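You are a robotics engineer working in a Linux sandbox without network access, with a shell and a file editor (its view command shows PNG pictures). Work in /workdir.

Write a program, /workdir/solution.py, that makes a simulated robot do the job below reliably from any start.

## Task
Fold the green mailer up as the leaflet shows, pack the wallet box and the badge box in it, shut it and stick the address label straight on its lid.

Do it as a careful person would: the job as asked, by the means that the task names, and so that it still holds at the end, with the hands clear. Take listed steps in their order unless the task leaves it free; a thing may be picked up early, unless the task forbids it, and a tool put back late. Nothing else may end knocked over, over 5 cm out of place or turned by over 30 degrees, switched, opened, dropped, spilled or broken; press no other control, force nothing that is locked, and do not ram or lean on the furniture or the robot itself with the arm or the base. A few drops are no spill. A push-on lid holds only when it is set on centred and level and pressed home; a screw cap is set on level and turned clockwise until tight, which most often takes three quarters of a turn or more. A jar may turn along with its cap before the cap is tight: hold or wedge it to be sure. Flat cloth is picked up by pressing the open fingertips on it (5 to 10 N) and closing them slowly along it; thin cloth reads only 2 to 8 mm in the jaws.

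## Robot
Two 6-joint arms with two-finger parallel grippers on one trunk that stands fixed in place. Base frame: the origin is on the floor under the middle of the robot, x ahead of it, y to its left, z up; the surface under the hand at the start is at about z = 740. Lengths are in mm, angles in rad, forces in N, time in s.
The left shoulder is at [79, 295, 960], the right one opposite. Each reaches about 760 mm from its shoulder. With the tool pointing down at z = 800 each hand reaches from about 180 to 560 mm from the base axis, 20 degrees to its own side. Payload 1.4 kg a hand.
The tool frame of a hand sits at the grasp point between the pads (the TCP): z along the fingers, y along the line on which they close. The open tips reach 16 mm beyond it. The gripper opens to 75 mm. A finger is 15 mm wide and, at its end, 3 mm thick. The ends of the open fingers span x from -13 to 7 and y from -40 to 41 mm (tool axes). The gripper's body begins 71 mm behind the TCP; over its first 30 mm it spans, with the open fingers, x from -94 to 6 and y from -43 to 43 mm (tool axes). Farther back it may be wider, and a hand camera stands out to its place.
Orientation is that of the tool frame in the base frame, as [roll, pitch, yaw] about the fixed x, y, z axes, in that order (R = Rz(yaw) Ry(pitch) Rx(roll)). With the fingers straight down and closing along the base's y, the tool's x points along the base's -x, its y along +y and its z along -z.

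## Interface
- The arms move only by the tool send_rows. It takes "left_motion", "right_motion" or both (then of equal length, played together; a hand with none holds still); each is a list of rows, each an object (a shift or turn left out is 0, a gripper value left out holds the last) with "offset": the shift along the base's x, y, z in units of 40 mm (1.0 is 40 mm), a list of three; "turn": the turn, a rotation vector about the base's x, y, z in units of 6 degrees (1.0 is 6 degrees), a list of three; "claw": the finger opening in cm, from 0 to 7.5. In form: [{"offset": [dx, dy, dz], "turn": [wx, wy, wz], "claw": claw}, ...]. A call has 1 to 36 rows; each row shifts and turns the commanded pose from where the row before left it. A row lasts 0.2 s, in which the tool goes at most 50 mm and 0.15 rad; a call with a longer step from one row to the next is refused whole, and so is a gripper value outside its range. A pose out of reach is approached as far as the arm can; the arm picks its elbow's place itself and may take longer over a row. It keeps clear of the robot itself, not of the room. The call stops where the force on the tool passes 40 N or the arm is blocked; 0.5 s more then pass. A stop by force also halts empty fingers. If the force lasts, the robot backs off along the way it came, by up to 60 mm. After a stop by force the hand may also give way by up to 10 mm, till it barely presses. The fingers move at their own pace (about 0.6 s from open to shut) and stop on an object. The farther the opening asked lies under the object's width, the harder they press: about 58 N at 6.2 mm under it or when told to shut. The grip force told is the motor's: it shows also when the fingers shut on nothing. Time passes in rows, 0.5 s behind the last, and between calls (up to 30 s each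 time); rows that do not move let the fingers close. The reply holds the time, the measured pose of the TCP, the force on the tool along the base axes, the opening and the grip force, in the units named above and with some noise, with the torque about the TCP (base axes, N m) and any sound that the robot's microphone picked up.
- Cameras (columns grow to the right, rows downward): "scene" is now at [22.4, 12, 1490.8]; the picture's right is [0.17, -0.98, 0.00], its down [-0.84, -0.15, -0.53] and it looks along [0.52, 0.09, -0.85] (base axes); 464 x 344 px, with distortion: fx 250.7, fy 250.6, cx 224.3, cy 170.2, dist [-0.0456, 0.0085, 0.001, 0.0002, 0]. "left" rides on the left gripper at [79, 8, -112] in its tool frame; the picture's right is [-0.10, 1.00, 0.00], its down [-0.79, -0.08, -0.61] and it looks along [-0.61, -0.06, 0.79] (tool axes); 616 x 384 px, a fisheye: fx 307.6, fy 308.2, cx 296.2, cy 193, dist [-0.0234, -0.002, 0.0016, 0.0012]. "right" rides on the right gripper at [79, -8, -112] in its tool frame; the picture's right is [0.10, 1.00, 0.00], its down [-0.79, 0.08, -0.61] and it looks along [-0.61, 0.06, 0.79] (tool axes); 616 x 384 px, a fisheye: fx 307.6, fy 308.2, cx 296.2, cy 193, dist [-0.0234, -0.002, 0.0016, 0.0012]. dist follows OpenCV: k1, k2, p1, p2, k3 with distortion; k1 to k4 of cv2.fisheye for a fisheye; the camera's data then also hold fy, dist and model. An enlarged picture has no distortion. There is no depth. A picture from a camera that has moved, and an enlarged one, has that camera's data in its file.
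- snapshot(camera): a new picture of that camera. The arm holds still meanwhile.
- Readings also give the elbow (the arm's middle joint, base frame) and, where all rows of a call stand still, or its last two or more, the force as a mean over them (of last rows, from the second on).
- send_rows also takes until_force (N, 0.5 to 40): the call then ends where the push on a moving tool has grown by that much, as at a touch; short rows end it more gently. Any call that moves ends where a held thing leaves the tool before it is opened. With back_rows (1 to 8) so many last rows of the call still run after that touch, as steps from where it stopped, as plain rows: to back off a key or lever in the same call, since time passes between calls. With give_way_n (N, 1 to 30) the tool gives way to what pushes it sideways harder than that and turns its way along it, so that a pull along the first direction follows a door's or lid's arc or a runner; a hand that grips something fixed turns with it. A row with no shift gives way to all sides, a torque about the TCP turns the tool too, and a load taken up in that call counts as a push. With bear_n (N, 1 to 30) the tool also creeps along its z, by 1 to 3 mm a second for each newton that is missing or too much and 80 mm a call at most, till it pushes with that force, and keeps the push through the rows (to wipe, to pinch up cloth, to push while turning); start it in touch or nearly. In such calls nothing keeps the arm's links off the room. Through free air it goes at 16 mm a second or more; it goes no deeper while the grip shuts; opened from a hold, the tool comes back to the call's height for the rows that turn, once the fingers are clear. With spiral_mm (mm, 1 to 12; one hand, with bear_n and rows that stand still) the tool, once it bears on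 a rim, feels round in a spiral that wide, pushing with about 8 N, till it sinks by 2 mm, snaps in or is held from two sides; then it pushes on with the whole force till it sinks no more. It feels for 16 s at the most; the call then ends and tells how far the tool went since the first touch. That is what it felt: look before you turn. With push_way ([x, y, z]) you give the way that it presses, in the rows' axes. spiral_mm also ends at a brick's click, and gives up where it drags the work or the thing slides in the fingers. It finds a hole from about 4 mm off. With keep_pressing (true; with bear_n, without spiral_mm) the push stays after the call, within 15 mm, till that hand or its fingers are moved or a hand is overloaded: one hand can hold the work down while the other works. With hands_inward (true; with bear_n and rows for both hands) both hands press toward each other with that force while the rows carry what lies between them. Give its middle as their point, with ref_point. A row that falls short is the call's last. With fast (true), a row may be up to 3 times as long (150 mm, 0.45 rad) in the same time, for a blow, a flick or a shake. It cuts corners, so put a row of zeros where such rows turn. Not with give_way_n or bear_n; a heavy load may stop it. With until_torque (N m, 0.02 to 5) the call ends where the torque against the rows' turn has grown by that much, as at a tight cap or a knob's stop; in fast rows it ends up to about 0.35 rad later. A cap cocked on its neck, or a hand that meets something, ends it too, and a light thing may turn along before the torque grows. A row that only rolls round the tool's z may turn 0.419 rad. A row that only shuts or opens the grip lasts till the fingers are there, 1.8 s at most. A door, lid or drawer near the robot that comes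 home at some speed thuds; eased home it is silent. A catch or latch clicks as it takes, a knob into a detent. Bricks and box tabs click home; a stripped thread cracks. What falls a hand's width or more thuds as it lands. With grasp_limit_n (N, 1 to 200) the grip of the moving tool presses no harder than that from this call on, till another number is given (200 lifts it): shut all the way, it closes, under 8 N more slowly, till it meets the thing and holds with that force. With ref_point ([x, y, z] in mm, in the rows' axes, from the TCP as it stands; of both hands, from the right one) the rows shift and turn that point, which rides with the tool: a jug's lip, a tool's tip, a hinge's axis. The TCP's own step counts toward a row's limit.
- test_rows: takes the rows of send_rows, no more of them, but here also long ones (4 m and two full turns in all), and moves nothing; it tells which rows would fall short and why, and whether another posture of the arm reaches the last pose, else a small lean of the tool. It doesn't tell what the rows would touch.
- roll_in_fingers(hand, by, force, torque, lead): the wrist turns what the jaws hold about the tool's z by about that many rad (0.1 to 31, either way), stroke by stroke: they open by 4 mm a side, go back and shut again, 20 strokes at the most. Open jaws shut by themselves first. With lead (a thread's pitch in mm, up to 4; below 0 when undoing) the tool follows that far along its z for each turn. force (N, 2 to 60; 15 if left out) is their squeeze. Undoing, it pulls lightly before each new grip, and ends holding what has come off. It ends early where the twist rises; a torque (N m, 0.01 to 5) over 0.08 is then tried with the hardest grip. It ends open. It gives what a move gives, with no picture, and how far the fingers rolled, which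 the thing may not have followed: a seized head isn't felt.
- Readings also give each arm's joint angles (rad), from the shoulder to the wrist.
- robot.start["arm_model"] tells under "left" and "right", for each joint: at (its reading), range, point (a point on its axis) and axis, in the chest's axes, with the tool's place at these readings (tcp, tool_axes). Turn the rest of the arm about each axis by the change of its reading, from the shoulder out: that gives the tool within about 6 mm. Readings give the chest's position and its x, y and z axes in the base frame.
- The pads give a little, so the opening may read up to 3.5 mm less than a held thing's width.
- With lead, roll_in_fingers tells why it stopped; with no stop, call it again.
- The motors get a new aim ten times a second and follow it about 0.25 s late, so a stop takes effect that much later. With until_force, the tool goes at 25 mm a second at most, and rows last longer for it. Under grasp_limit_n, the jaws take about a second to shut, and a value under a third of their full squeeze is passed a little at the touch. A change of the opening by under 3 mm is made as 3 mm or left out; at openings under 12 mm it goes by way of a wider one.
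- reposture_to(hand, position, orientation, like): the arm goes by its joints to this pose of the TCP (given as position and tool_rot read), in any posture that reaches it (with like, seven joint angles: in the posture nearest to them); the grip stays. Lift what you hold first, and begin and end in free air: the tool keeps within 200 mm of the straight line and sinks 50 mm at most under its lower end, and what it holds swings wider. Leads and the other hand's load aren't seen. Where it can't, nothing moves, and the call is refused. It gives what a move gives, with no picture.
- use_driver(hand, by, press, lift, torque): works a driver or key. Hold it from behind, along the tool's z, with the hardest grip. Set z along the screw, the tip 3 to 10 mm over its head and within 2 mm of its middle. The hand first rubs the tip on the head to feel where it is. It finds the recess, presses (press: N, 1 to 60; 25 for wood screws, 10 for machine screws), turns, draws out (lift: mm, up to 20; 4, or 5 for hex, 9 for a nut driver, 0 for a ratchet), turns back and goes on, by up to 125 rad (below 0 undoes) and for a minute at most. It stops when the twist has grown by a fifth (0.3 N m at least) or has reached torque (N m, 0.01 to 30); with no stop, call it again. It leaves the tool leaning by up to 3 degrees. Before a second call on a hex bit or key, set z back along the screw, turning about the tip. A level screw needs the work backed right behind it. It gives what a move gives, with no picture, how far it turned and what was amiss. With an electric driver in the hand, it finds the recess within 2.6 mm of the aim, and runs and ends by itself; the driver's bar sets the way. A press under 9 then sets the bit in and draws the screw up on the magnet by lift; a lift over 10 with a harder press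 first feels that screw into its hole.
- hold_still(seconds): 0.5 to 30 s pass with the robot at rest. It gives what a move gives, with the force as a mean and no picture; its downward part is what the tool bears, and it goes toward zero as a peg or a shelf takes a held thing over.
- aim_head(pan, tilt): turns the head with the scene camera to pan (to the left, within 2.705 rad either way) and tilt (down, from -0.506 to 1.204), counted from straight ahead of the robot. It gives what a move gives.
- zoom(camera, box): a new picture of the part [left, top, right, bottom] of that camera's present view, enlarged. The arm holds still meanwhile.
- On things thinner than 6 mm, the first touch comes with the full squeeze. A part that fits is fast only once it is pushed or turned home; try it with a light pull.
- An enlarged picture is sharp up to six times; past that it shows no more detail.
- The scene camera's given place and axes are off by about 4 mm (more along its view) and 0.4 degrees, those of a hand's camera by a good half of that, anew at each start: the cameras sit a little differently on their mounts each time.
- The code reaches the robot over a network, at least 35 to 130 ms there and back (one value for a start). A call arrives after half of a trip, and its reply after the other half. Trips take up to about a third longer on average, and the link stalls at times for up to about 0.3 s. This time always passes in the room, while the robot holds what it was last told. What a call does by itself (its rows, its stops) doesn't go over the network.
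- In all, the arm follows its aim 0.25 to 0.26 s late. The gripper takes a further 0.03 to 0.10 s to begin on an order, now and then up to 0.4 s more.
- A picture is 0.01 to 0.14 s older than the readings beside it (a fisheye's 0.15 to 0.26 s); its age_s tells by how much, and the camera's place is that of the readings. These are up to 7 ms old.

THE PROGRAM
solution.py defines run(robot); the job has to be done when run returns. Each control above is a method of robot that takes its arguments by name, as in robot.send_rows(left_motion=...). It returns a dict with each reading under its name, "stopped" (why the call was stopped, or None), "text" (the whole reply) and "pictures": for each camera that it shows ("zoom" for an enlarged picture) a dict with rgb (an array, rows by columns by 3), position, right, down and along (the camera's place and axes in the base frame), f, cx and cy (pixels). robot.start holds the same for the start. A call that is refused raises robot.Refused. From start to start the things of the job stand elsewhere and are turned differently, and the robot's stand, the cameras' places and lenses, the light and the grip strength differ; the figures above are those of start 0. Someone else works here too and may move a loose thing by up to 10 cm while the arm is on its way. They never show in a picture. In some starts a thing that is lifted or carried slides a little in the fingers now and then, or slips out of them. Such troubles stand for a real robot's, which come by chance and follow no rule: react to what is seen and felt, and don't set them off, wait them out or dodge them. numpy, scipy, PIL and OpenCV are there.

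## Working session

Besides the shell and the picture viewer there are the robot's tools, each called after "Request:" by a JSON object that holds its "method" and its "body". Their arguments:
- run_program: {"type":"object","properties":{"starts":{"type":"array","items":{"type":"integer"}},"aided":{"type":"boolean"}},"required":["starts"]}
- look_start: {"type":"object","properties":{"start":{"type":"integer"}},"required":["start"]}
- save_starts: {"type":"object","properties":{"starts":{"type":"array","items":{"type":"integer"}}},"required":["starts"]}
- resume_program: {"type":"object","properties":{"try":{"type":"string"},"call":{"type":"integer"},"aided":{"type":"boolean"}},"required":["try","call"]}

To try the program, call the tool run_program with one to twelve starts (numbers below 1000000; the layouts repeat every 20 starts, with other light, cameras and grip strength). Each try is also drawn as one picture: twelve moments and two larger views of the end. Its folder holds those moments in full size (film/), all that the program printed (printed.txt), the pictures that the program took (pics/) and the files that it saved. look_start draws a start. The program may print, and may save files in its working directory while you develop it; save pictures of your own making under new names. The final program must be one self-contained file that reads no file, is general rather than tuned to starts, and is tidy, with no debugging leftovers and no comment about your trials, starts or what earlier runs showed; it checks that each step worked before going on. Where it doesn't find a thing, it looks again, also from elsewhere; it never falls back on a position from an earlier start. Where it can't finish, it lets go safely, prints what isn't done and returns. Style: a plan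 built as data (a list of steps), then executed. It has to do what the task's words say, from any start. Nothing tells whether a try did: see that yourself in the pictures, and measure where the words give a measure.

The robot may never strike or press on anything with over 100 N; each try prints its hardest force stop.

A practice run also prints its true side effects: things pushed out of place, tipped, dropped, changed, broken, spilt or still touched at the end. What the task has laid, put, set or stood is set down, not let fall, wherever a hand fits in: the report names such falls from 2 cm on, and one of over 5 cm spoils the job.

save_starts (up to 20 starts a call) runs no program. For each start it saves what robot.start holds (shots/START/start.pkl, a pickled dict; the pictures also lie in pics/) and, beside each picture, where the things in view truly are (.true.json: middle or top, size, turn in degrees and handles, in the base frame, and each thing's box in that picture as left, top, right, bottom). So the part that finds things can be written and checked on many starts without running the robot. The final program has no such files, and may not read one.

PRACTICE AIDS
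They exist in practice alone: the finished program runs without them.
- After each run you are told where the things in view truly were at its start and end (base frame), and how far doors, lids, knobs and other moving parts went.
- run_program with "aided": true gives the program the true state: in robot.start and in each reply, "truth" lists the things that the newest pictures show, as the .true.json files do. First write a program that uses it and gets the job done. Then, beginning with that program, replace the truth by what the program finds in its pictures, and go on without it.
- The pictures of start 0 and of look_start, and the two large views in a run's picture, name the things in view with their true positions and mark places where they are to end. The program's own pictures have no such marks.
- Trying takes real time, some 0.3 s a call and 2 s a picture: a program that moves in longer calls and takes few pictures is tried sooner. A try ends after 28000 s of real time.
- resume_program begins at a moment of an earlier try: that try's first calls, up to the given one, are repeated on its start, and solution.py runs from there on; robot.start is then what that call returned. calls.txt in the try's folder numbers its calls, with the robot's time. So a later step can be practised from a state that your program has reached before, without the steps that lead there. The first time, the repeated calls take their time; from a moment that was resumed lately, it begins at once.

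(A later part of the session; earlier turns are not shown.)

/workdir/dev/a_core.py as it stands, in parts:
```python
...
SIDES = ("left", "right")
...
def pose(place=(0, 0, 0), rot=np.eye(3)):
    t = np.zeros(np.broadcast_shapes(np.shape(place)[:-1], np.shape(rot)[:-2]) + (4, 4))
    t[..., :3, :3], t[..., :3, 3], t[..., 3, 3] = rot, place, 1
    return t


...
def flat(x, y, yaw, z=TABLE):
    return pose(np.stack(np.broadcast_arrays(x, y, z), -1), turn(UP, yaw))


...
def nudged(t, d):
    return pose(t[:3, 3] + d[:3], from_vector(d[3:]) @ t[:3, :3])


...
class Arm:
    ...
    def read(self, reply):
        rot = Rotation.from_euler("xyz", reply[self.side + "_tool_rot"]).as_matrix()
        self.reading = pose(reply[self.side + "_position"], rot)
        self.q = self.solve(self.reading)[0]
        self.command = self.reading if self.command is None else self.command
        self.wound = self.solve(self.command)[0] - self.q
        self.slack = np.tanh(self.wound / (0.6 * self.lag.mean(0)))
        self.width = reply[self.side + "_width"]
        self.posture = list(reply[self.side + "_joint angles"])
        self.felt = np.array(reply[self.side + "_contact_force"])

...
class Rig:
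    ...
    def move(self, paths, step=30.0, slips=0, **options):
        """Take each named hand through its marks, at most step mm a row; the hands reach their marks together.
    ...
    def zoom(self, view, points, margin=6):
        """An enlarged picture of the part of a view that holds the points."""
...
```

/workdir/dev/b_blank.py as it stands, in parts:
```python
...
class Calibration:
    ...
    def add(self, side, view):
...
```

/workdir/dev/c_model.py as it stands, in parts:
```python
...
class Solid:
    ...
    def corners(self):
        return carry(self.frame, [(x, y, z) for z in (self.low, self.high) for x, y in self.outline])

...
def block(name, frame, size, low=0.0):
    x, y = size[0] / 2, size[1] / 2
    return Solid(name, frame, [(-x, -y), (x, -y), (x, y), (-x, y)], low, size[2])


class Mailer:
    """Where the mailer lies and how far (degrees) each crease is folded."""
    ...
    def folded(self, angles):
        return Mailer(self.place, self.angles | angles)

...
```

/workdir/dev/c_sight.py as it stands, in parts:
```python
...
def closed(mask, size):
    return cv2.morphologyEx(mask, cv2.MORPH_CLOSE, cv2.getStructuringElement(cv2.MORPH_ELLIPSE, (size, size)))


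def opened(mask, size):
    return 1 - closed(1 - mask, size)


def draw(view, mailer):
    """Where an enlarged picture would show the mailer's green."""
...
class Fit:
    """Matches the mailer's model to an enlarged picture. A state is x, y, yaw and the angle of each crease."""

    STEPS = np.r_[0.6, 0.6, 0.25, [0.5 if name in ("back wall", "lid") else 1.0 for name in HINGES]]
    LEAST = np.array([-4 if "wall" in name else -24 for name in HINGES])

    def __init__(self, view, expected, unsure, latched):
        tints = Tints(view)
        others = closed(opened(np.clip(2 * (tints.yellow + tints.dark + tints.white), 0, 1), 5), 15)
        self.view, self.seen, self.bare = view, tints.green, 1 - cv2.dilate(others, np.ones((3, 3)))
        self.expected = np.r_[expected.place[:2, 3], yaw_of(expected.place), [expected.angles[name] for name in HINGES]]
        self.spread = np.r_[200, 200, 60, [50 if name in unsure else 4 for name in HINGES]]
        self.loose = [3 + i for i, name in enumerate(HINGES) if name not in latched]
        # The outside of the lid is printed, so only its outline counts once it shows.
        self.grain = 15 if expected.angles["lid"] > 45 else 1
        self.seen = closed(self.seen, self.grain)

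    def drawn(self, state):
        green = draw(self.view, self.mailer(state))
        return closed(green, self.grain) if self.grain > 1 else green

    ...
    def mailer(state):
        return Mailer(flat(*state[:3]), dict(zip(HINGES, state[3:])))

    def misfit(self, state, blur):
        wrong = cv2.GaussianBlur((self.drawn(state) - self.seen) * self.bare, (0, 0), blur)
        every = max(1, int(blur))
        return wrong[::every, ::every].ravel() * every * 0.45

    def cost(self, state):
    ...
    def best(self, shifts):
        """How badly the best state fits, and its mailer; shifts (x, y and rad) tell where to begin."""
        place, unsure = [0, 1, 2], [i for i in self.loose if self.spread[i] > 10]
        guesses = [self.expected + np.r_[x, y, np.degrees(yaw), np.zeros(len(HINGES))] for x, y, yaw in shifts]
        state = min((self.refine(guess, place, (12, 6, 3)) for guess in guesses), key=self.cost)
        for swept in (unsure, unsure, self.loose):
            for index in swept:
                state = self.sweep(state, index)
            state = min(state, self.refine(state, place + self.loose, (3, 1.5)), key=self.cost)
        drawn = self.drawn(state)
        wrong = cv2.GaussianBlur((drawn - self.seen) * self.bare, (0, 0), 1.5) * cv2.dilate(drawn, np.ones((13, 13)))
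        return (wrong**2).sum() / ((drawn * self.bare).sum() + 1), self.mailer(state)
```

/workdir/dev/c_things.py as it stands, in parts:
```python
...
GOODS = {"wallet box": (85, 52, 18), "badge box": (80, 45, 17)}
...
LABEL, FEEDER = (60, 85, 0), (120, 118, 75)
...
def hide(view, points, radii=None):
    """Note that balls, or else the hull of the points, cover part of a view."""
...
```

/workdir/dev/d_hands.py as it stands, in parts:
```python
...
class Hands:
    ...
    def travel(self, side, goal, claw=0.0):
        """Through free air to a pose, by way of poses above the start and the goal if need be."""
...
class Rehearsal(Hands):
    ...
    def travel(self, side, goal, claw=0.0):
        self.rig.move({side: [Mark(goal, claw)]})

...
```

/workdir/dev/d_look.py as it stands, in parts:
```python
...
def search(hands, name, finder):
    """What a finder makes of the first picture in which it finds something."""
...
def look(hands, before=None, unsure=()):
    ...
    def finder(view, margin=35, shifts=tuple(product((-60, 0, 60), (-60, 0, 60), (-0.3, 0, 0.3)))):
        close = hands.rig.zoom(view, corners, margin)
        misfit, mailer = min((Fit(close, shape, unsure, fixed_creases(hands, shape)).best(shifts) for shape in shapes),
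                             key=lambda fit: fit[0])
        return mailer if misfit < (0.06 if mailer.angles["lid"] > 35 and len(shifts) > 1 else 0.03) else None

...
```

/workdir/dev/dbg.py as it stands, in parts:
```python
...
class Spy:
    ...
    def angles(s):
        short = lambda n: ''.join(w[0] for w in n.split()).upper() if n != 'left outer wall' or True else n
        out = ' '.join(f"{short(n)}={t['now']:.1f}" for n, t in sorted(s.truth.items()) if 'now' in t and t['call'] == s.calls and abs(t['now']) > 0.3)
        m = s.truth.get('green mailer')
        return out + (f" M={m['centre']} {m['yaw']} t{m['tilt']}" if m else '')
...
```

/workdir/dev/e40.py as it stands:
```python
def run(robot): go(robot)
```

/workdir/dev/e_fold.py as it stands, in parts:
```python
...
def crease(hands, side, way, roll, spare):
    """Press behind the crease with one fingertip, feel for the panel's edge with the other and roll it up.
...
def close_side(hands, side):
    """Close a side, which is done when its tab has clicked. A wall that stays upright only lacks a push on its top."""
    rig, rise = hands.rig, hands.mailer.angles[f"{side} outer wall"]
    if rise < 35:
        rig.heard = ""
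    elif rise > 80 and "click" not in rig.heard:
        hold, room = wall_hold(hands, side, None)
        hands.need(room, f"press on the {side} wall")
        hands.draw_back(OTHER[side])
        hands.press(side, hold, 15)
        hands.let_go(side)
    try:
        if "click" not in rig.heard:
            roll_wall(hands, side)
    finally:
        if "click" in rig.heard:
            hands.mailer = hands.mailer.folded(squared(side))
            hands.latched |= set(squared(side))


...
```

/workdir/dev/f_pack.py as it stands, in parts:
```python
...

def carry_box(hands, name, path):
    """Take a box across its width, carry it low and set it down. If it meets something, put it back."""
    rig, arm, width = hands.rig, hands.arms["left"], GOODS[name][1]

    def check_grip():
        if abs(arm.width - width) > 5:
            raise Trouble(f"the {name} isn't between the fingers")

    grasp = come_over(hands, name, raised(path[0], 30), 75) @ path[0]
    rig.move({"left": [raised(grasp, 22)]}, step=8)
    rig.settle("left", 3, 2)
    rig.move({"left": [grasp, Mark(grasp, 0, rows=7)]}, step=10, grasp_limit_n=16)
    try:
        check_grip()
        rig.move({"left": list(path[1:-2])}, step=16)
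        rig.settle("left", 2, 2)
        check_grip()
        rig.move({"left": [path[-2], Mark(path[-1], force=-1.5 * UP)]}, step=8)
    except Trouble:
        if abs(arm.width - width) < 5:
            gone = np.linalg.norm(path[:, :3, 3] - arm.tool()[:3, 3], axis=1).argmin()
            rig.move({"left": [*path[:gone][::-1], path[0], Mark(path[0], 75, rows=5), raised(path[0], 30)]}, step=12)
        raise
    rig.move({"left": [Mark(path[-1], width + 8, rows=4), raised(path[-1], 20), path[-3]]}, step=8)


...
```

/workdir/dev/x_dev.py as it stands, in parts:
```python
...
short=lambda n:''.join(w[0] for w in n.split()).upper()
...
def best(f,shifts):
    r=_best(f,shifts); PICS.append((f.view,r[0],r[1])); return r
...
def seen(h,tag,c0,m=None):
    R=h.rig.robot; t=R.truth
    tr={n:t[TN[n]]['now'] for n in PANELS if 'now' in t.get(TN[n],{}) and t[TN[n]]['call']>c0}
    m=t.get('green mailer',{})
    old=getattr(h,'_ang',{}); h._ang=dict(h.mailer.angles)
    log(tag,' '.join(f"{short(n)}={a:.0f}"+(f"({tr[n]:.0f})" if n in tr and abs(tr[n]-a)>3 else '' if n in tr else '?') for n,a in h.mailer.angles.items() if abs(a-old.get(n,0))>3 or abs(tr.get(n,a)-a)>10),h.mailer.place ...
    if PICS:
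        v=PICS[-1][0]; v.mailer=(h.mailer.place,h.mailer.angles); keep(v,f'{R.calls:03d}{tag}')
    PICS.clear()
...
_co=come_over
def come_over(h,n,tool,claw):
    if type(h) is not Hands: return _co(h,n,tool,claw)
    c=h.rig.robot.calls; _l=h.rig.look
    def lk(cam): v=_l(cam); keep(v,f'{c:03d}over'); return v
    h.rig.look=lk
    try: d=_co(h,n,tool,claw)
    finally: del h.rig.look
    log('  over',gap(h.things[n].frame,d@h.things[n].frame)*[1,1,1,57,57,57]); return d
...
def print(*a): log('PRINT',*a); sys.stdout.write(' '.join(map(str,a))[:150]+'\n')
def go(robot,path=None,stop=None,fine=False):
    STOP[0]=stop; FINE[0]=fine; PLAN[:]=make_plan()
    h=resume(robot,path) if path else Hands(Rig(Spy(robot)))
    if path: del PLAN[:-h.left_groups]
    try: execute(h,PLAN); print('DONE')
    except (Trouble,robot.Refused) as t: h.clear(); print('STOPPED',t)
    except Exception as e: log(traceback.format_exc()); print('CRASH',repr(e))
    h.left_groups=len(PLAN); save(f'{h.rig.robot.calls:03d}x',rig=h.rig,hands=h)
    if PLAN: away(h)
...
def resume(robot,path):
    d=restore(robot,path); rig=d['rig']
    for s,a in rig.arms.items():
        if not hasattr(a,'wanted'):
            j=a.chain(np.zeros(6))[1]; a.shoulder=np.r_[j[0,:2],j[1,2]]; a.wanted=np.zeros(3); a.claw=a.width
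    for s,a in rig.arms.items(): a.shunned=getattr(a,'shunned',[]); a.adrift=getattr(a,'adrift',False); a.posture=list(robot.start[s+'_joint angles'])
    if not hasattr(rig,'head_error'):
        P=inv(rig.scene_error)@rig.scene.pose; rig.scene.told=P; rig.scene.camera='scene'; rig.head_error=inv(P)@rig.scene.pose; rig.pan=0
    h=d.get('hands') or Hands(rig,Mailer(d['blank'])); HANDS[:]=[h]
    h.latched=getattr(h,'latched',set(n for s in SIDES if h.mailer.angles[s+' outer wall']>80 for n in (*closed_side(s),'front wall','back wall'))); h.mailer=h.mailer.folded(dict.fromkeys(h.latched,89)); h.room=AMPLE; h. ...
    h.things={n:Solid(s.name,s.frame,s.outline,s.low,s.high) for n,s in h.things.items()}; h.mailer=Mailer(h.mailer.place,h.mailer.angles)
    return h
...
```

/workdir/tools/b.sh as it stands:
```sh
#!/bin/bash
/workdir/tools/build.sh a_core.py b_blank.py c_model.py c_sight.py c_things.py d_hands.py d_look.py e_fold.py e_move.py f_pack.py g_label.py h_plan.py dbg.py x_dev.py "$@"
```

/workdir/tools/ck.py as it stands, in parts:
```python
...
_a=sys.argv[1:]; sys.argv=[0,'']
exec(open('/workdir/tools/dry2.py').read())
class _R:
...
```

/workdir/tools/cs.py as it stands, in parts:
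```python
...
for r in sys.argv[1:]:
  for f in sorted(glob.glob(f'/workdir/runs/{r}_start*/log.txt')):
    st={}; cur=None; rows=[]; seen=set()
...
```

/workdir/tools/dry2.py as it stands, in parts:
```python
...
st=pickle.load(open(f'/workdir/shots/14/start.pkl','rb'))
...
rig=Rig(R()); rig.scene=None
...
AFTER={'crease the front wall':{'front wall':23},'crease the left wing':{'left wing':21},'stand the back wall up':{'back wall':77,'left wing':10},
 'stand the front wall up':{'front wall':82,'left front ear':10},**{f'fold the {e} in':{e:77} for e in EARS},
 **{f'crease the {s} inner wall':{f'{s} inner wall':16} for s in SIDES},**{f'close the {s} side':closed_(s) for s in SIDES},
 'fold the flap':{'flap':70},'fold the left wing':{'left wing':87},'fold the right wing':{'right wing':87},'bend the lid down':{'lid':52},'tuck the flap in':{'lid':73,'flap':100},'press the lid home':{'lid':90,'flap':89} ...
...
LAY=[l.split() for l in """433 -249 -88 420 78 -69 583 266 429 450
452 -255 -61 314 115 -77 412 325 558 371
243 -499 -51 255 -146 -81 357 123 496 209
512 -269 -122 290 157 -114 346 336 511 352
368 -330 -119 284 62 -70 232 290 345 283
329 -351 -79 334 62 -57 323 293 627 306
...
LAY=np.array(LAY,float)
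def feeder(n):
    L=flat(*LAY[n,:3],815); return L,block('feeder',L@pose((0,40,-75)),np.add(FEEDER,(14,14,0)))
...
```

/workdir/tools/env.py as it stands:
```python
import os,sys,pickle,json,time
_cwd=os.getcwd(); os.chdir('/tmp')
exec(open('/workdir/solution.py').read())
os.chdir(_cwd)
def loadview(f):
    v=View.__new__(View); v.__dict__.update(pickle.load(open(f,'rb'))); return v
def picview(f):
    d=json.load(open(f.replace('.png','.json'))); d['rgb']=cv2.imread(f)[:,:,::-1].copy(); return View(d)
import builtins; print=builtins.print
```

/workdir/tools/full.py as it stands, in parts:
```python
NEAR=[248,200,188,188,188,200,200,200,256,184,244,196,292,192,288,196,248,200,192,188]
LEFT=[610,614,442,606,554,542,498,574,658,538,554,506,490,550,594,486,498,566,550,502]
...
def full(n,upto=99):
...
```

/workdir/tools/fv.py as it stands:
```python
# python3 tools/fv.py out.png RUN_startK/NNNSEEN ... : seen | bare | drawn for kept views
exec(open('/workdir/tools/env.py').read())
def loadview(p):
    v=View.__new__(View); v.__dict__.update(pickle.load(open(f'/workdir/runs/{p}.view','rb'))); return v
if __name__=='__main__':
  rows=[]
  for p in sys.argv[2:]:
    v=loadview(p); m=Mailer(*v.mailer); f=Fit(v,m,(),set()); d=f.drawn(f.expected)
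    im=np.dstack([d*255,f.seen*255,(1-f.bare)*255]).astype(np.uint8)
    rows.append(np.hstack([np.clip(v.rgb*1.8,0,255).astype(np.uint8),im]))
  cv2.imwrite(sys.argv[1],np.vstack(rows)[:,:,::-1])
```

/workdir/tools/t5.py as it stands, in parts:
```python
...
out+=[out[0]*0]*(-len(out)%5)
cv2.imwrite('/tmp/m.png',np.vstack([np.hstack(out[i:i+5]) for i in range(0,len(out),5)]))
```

```bash
cd /workdir && cat > tools/mock.py <<'E'
# fuzz the whole plan against a fake robot: python3 tools/mock.py layout seed
import sys
_a=sys.argv[1:]; sys.argv=[0,'']
exec(open('/workdir/tools/dry2.py').read())
exec(open('/workdir/tools/full.py').read().split('def come_over')[0])
n,seed=int(_a[0]),int(_a[1]); P=float(_a[2]) if len(_a)>2 else 0.01; rng=np.random.default_rng(seed)
def stack():
    f=sys._getframe(); out={}
    while f: out[f.f_code.co_name]=f; f=f.f_back
    return out
class Fake:
    class Refused(Exception): pass
    start=st
    def __init__(s):
        s.pose={k:pose(st[k+'_position'],Rotation.from_euler('xyz',st[k+'_tool_rot']).as_matrix()) for k in SIDES}; s.w={k:75. for k in SIDES}
    def reply(s,text='',stopped=None):
        r={'text':text,'stopped':stopped}
        for k in SIDES: r|={k+'_position':s.pose[k][:3,3].tolist(),k+'_tool_rot':Rotation.from_matrix(s.pose[k][:3,:3]).as_euler('xyz').tolist(),k+'_width':s.w[k],k+'_joint angles':[0]*7,k+'_contact_force':[0,0,0]}
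        return r
    def send_rows(s,**k):
        json.dumps(k); S=stack(); ms={d:k[d+'_motion'] for d in SIDES if d+'_motion' in k}; N=len(next(iter(ms.values()))); assert 1<=N<=36 and all(len(m)==N for m in ms.values())
        ev=rng.choice(['','stop','short','slip'],p=[1-3*P,P,P,P]); last=int(rng.integers(1,N+1)) if ev else N; who=rng.choice(list(ms))
        for d,m in ms.items():
            for i,r in enumerate(m[:last]):
                step=np.r_[np.multiply(r['offset'],40),np.radians(np.multiply(r['turn'],6))]; assert np.linalg.norm(step[:3])<=50 and np.linalg.norm(step[3:])<=.15
                if ev=='short' and i==last-1 and d==who: lack=step/2; step=step/2
                s.pose[d]=nudged(s.pose[d],step)
                if 'claw' in r:
                    assert 0<=r['claw']<=7.5+1e-9,r; s.w[d]=r['claw']*10
                    if 'crease' in S and 'way' in S['crease'].f_locals: s.w[d]=max(s.w[d],S['crease'].f_locals['way'].reach+1) if 'travel' not in S else s.w[d]
                    if 'carry_box' in S and 'travel' not in S: s.w[d]=max(s.w[d],S['carry_box'].f_locals['width'])
        if ev=='stop': return s.reply('',f'stopped in row {last} ({who} hand): force')
        if ev=='slip': return s.reply('',f'stopped in row {last} ({who} hand): the held thing left the tool')
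        if ev=='short': return s.reply(f"{who} hand out of reach, approached as far as the arm can: row {last} (row {last}: the arm would meet the robot's body; short by {np.linalg.norm(lack[:3]):.1f} mm and {np.linalg.norm(lack[3:]):.3f} rad)")
        return s.reply('a click' if 'roll_wall' in S and S['roll_wall'].f_lineno and 'go' in S and len(S['go'].f_locals['path'])>15 and rng.random()<.5 else '')
    def hold_still(s,seconds): return s.reply()
    def aim_head(s,**k): return s.reply()
    def reposture_to(s,**k): json.dumps(k); return s.reply()
l=LAY[n]; L,F=feeder(n)
def find_blank(h):
    h.things={'feeder':F,'label':block('label',L,np.add(LABEL,(10,10,4)),low=-6),'leaflet':block('leaflet',flat(max(NEAR[n]+450,l[3]+297+60),l[4],-90),(430,120,290))}
    for k,p in zip(GOODS,(l[6:8],l[8:10])): h.things[k]=block(k,flat(*p,rng.uniform(0,180)),GOODS[k])
    h.mailer=Mailer(flat(*l[3:6])); h.near=NEAR[n]; h.left=LEFT[n]; h.label=L; h.rig.scene=None
nothing=lambda *a,**k:None
calibrate=find_label=find_boxes=look_at_lid=nothing
def come_over(h,n,tool,claw): h.travel('left',tool,claw); return np.eye(4)
def aim_label(h,hover): h.rig.move({'right':[hover]}); return np.eye(4)
def close_look(h,v,solid,*a): return solid.frame
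def look_for_box(h,name):
    if stack()['attempt'].f_locals.get('through',True): h.floor+=18; del h.things[name]
def look(h,before=None,unsure=()):
    a=dict(h.mailer.angles)
    if before is not None:
        S=stack()['attempt'].f_locals
        if S.get('through',True) and 'close' not in S['step'].what: a|=AFTER.get(S['step'].what,{})
    h.mailer=Mailer(h.mailer.place,{k:np.float64(v) for k,v in a.items()})
VERB[0]=False
_log=log
def log(*a):
    if str(a[0]).startswith(('==','PRINT','  DRAG','Trace')): builtins.print(*a,flush=True)
def print(*a): builtins.print(*a)
def keep(*a): pass
def save(*a,**k): pass
go(Fake())
E
sed -i "s/^def go(robot,path=None/def go(robot,path=None/" dev/x_dev.py; cd /tmp && (timeout 560 python3 /workdir/tools/mock.py 3 1 0.01 > /tmp/mock1.txt 2>&1 & timeout 560 python3 /workdir/tools/mock.py 0 2 0.004 > /tmp/mock2.txt 2>&1; wait); cut -c1-130 /tmp/mock1.txt | tail -70; tail -22 /tmp/mock2.txt | cut -c1-130
```

```text
== 0 find the things and where the hands truly are t0 cpu1
== 1 slide the wallet box aside t0 cpu1
== 15 slide the badge box aside t0 cpu3
== 26 crease the front wall t0 cpu3
  DRAG to [320.  20.] -60
== 60 crease the left wing t0 cpu10
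== 79 stand the back wall up t0 cpu11
== 89 stand the front wall up t0 cpu30
  DRAG to [420.  15.] -100
Trying to stand the front wall up: a move was stopped in row 9 (left hand): the held thing left the tool.
== 113 fold the left front ear in t0 cpu41
== 122 fold the left back ear in t0 cpu44
  DRAG to [350.  30.] -75
== 146 fold the right front ear in t0 cpu59
== 156 fold the right back ear in t0 cpu63
== 168 crease the left inner wall t0 cpu65
  DRAG to [410.  10.] -90
== 204 close the left side t0 cpu70
Traceback (most recent call last):
  File "<string>", line 2660, in go
  File "<string>", line 2510, in execute
  File "<string>", line 2649, in attempt
  File "<string>", line 2487, in attempt
  File "<string>", line 1845, in close_side
  File "<string>", line 1877, in roll_wall
  File "<string>", line 1242, in press
  File "<string>", line 1172, in travel
  File "<string>", line 2582, in _logged
  File "<string>", line 399, in move
  File "<string>", line 2541, in g
  File "/workdir/tools/mock.py", line 35, in send_rows
    return s.reply('a click' if 'roll_wall' in S and S['roll_wall'].f_lineno and 'go' in S and len(S['go'].f_locals['path'])>15 an
                                                                                               ~~~^^^^^^^^^^^^^^^^^^^^^^^^^^
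TypeError: object of type 'NoneType' has no len()

CRASH TypeError("object of type 'NoneType' has no len()")
  DRAG to [335.  30.] -80
== 178 crease the left inner wall t0 cpu55
  DRAG to [410.  50.] -90
== 208 close the left side t0 cpu60
Traceback (most recent call last):
  File "<string>", line 2660, in go
  File "<string>", line 2510, in execute
  File "<string>", line 2649, in attempt
  File "<string>", line 2487, in attempt
  File "<string>", line 1845, in close_side
  File "<string>", line 1877, in roll_wall
  File "<string>", line 1242, in press
  File "<string>", line 1172, in travel
  File "<string>", line 2582, in _logged
  File "<string>", line 399, in move
  File "<string>", line 2541, in g
  File "/workdir/tools/mock.py", line 35, in send_rows
    return s.reply('a click' if 'roll_wall' in S and S['roll_wall'].f_lineno and 'go' in S and len(S['go'].f_locals['path'])>15 an
                                                                                               ~~~^^^^^^^^^^^^^^^^^^^^^^^^^^
TypeError: object of type 'NoneType' has no len()

CRASH TypeError("object of type 'NoneType' has no len()")
```

```bash
cd /workdir && sed -i 's/while f: out\[f.f_code.co_name\]=f; f=f.f_back/while f: out.setdefault(f.f_code.co_name,f); f=f.f_back/; s/len(S\[.go.\].f_locals\[.path.\])>15/len(S["go"].f_locals["path"] or ())>15/' tools/mock.py; cd /tmp && (timeout 570 python3 /workdir/tools/mock.py 3 1 0.005 > /tmp/mock1.txt 2>&1 & timeout 570 python3 /workdir/tools/mock.py 0 2 0.002 > /tmp/mock2.txt 2>&1; wait); cut -c1-130 /tmp/mock1.txt | tail -42; tail -32 /tmp/mock2.txt | cut -c1-130
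```

```text
== 0 find the things and where the hands truly are t0 cpu1
== 1 slide the wallet box aside t0 cpu1
== 15 slide the badge box aside t0 cpu3
== 25 crease the front wall t0 cpu4
  DRAG to [320.  20.] -60
== 59 crease the left wing t0 cpu11
== 78 stand the back wall up t0 cpu12
== 88 stand the front wall up t0 cpu30
  DRAG to [420.  15.] -100
Trying to stand the front wall up: a move was stopped in row 9 (left hand): the held thing left the tool.
== 112 stand the front wall up t0 cpu41
== 122 fold the left front ear in t0 cpu45
== 131 fold the left back ear in t0 cpu49
  DRAG to [350.  30.] -75
== 155 fold the right front ear in t0 cpu63
== 165 fold the right back ear in t0 cpu66
Trying to fold the right back ear in: a move was stopped in row 3 (right hand): force.
== 178 fold the right back ear in t0 cpu68
== 187 crease the left inner wall t0 cpu71
  DRAG to [410.  10.] -90
Trying to crease the left inner wall: a move was stopped in row 4 (right hand): the held thing left the tool.
== 197 crease the left inner wall t0 cpu77
  DRAG to [410.  10.] -90
== 227 close the left side t0 cpu82
== 241 crease the right inner wall t0 cpu104
== 258 close the right side t0 cpu104
== 272 pack the wallet box t0 cpu107
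== 279 pack the badge box t0 cpu108
== 286 fold the flap t0 cpu108
== 305 fold the left wing t0 cpu109
== 326 fold the right wing t0 cpu112
  DRAG to [365.  30.] -75
== 347 bend the lid down t0 cpu117
== 363 tuck the flap in t0 cpu120
== 396 press the lid home t0 cpu124
== 401 lay the label on the lid t0 cpu125
Trying to lay the label on the lid: a move was stopped in row 16 (right hand): force.
== 408 lay the label on the lid t0 cpu126
== 417 smooth the label down t0 cpu128
DONE
== 57 stand the back wall up t0 cpu4
  DRAG to [335.  80.] -80
== 80 stand the front wall up t0 cpu17
  DRAG to [405.  15.] -110
== 103 fold the left front ear in t0 cpu27
== 112 fold the left back ear in t0 cpu29
  DRAG to [410.  50.] -105
  DRAG to [395.  50.] -90
== 147 fold the right front ear in t0 cpu45
== 156 fold the right back ear in t0 cpu48
  DRAG to [335.  30.] -80
== 178 crease the left inner wall t0 cpu62
  DRAG to [410.  50.] -90
== 208 close the left side t0 cpu66
== 222 crease the right inner wall t0 cpu253
== 239 close the right side t0 cpu253
  DRAG to [425. 170.] -60
== 256 pack the wallet box t0 cpu272
== 263 pack the badge box t0 cpu273
  DRAG to [385.  10.] -90
== 274 fold the flap t0 cpu275
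== 293 fold the left wing t0 cpu275
== 310 fold the right wing t0 cpu277
  DRAG to [365.  30.] -75
== 331 bend the lid down t0 cpu281
== 347 tuck the flap in t0 cpu283
== 380 press the lid home t0 cpu285
== 385 lay the label on the lid t0 cpu285
== 397 smooth the label down t0 cpu287
Trying to smooth the label down: a move was stopped in row 11 (left hand): the held thing left the tool.
== 402 smooth the label down t0 cpu288
DONE
```

```bash
cd /workdir && python3 - <<'E'
import sys
sys.argv=[0]
exec(open('/workdir/tools/fv.py').read().replace("__name__=='__main__'","0"))
for p,un,ex in (('109_start312/216SEEN',('front wall','left front ear','right front ear'),{'right front ear':0}),('109_start312/317SEEN',('front wall',),{}),('109_start305/327SEEN',('right back ear',),{}),('109_start309/252SEEN',('front wall','left front ear','right front ear'),{}),('109_start310/252SEEN',('left inner wall',),{}),('109_start300/292SEEN',('left inner wall',),{})):
    v=loadview(p); m=Mailer(*v.mailer).folded(ex); t=time.time(); r,f=Fit(v,m,un,set()).best([(0,0,0)])
    print(p,round(r,4),' '.join(f'{short(n)}={a:.0f}' for n,a in f.angles.items()),round(time.time()-t,1))
E
```

```text
109_start312/216SEEN 0.0104 B=0 FW=79 BW=79 L=2 F=-5 LFE=-3 LBE=3 LOW=-4 LWT=0 LIW=3 LW=-3 RFE=-12 RBE=6 ROW=-4 RWT=3 RIW=0 RW=-6 4.1
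109_start312/317SEEN 0.0124 B=0 FW=75 BW=80 L=4 F=-5 LFE=78 LBE=79 LOW=-4 LWT=0 LIW=15 LW=0 RFE=-12 RBE=80 ROW=-4 RWT=0 RIW=3 RW=-5 3.4
109_start305/327SEEN 0.0134 B=0 FW=76 BW=71 L=-2 F=-21 LFE=78 LBE=79 LOW=-4 LWT=4 LIW=0 LW=8 RFE=77 RBE=79 ROW=-4 RWT=4 RIW=2 RW=10 3.4
109_start309/252SEEN 0.0127 B=0 FW=76 BW=81 L=-2 F=1 LFE=2 LBE=0 LOW=-4 LWT=3 LIW=2 LW=-3 RFE=-9 RBE=5 ROW=-4 RWT=0 RIW=3 RW=-1 4.2
109_start310/252SEEN 0.0026 B=0 FW=71 BW=68 L=2 F=0 LFE=76 LBE=76 LOW=-2 LWT=6 LIW=9 LW=3 RFE=81 RBE=77 ROW=-4 RWT=3 RIW=4 RW=1 3.6
109_start300/292SEEN 0.0026 B=0 FW=77 BW=65 L=3 F=2 LFE=79 LBE=78 LOW=-4 LWT=7 LIW=9 LW=4 RFE=77 RBE=74 ROW=-4 RWT=3 RIW=3 RW=3 3.8
```

```bash
cd /workdir && python3 - <<'E'
def sub(p,a,b):
    s=open(p).read(); assert s.count(a)==1,(p,a,s.count(a)); open(p,'w').write(s.replace(a,b))
S='dev/c_sight.py'
sub(S,'''    """Matches the mailer's model to an enlarged picture. A state is x, y, yaw and the angle of each crease."""
''','''    """Matches the mailer's model to an enlarged picture. A state is x, y, yaw and the angle of each crease.

    Where the picture is marked, the leaflet is behind the mailer: white isn't card there, and green may be print."""
''')
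sub(S,'''        others = closed(opened(np.clip(2 * (tints.yellow + tints.dark + tints.white), 0, 1), 5), 15)
        self.view, self.seen, self.bare = view, tints.green, 1 - cv2.dilate(others, np.ones((3, 3)))
''','''        others = closed(opened(np.clip(2 * (tints.yellow + tints.dark + tints.white * tints.known), 0, 1), 5), 15)
        self.view, self.seen, self.bare = view, tints.green, 1 - cv2.dilate(others, np.ones((3, 3)))
        self.floor = -tints.known.astype(np.float32)
''')
sub(S,'''    def misfit(self, state, blur):
        wrong = cv2.GaussianBlur((self.drawn(state) - self.seen) * self.bare, (0, 0), blur)
        every = max(1, int(blur))
        return wrong[::every, ::every].ravel() * every * 0.45
''','''    def wrong(self, drawn, blur):
        return cv2.GaussianBlur(np.maximum(drawn - self.seen, self.floor) * self.bare, (0, 0), blur)

    def misfit(self, state, blur):
        every = max(1, int(blur))
        return self.wrong(self.drawn(state), blur)[::every, ::every].ravel() * every * 0.45
''')
sub(S,'''        wrong = cv2.GaussianBlur((drawn - self.seen) * self.bare, (0, 0), 1.5) * cv2.dilate(drawn, np.ones((13, 13)))
''','''        wrong = self.wrong(drawn, 1.5) * cv2.dilate(drawn, np.ones((13, 13)))
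''')
L='dev/d_look.py'
sub(L,'''        close = hands.rig.zoom(view, corners, margin)
        misfit''','''        close = hands.rig.zoom(view, corners, margin)
        if expected.angles["lid"] < 35:
            hide(close, hands.things["leaflet"].corners())
        misfit''')
E
tools/b.sh e40.py; cat > /tmp/t.py <<'E'
import sys
sys.argv=[0]
exec(open('/workdir/tools/fv.py').read().replace("__name__=='__main__'","0"))
import re
rows=[]
for p,un,ex in (('109_start305/327SEEN',('right back ear',),{'flap':0}),('109_start309/252SEEN',('front wall','left front ear','right front ear'),{}),('109_start302/334SEEN',('right back ear',),{}),('109_start304/212SEEN',('front wall',),{})):
    lf=re.search(r'leaflet \[ *([-\d.]+) +([-\d.]+) *\] (-?\d+)',open('/workdir/runs/'+p.split('/')[0]+'/log.txt').read()); leaf=block('leaflet',flat(*map(float,lf.groups())),(430,120,290))
    v=loadview(p); hide(v,leaf.corners()); m=Mailer(*v.mailer).folded(ex); t=time.time(); F=Fit(v,m,un,set()); r,f=F.best([(0,0,0)])
    print(p,round(r,4),' '.join(f'{short(n)}={a:.0f}' for n,a in f.angles.items()),round(time.time()-t,1))
    d=draw(v,f); im=np.dstack([d*255,F.seen*255,(1-F.bare)*180+70*v.hidden]).astype(np.uint8); rows.append(np.hstack([np.clip(v.rgb*1.5,0,255).astype(np.uint8),im]))
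cv2.imwrite('/tmp/m.png',np.vstack(rows)[:,:,::-1])
E
python3 /tmp/t.py; grep -o "BW=[0-9]*\|TF=[-0-9]*" runs/109_start305/log.txt | tail -22 | tr '\n' ' '
```

```text
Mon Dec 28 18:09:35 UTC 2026
109_start305/327SEEN 0.003 B=0 FW=76 BW=71 L=3 F=2 LFE=78 LBE=79 LOW=-4 LWT=6 LIW=-1 LW=2 RFE=77 RBE=79 ROW=-4 RWT=4 RIW=3 RW=3 4.0
109_start309/252SEEN 0.0037 B=0 FW=76 BW=80 L=0 F=1 LFE=3 LBE=1 LOW=-4 LWT=3 LIW=0 LW=-4 RFE=-9 RBE=5 ROW=-4 RWT=0 RIW=3 RW=-2 4.8
109_start302/334SEEN 0.0021 B=0 FW=76 BW=62 L=2 F=0 LFE=79 LBE=79 LOW=-4 LWT=0 LIW=3 LW=-5 RFE=78 RBE=78 ROW=-4 RWT=0 RIW=7 RW=-2 4.2
109_start304/212SEEN 0.0021 B=0 FW=77 BW=67 L=-2 F=6 LFE=-2 LBE=2 LOW=-2 LWT=3 LIW=1 LW=-3 RFE=0 RBE=5 ROW=-4 RWT=3 RIW=0 RW=3 4.0
BW=82 BW=83 BW=79 BW=77 BW=77 BW=77 BW=77 BW=77 BW=68 BW=69 BW=69 BW=69 BW=69 BW=69 BW=72 BW=92 BW=81 BW=82 
```

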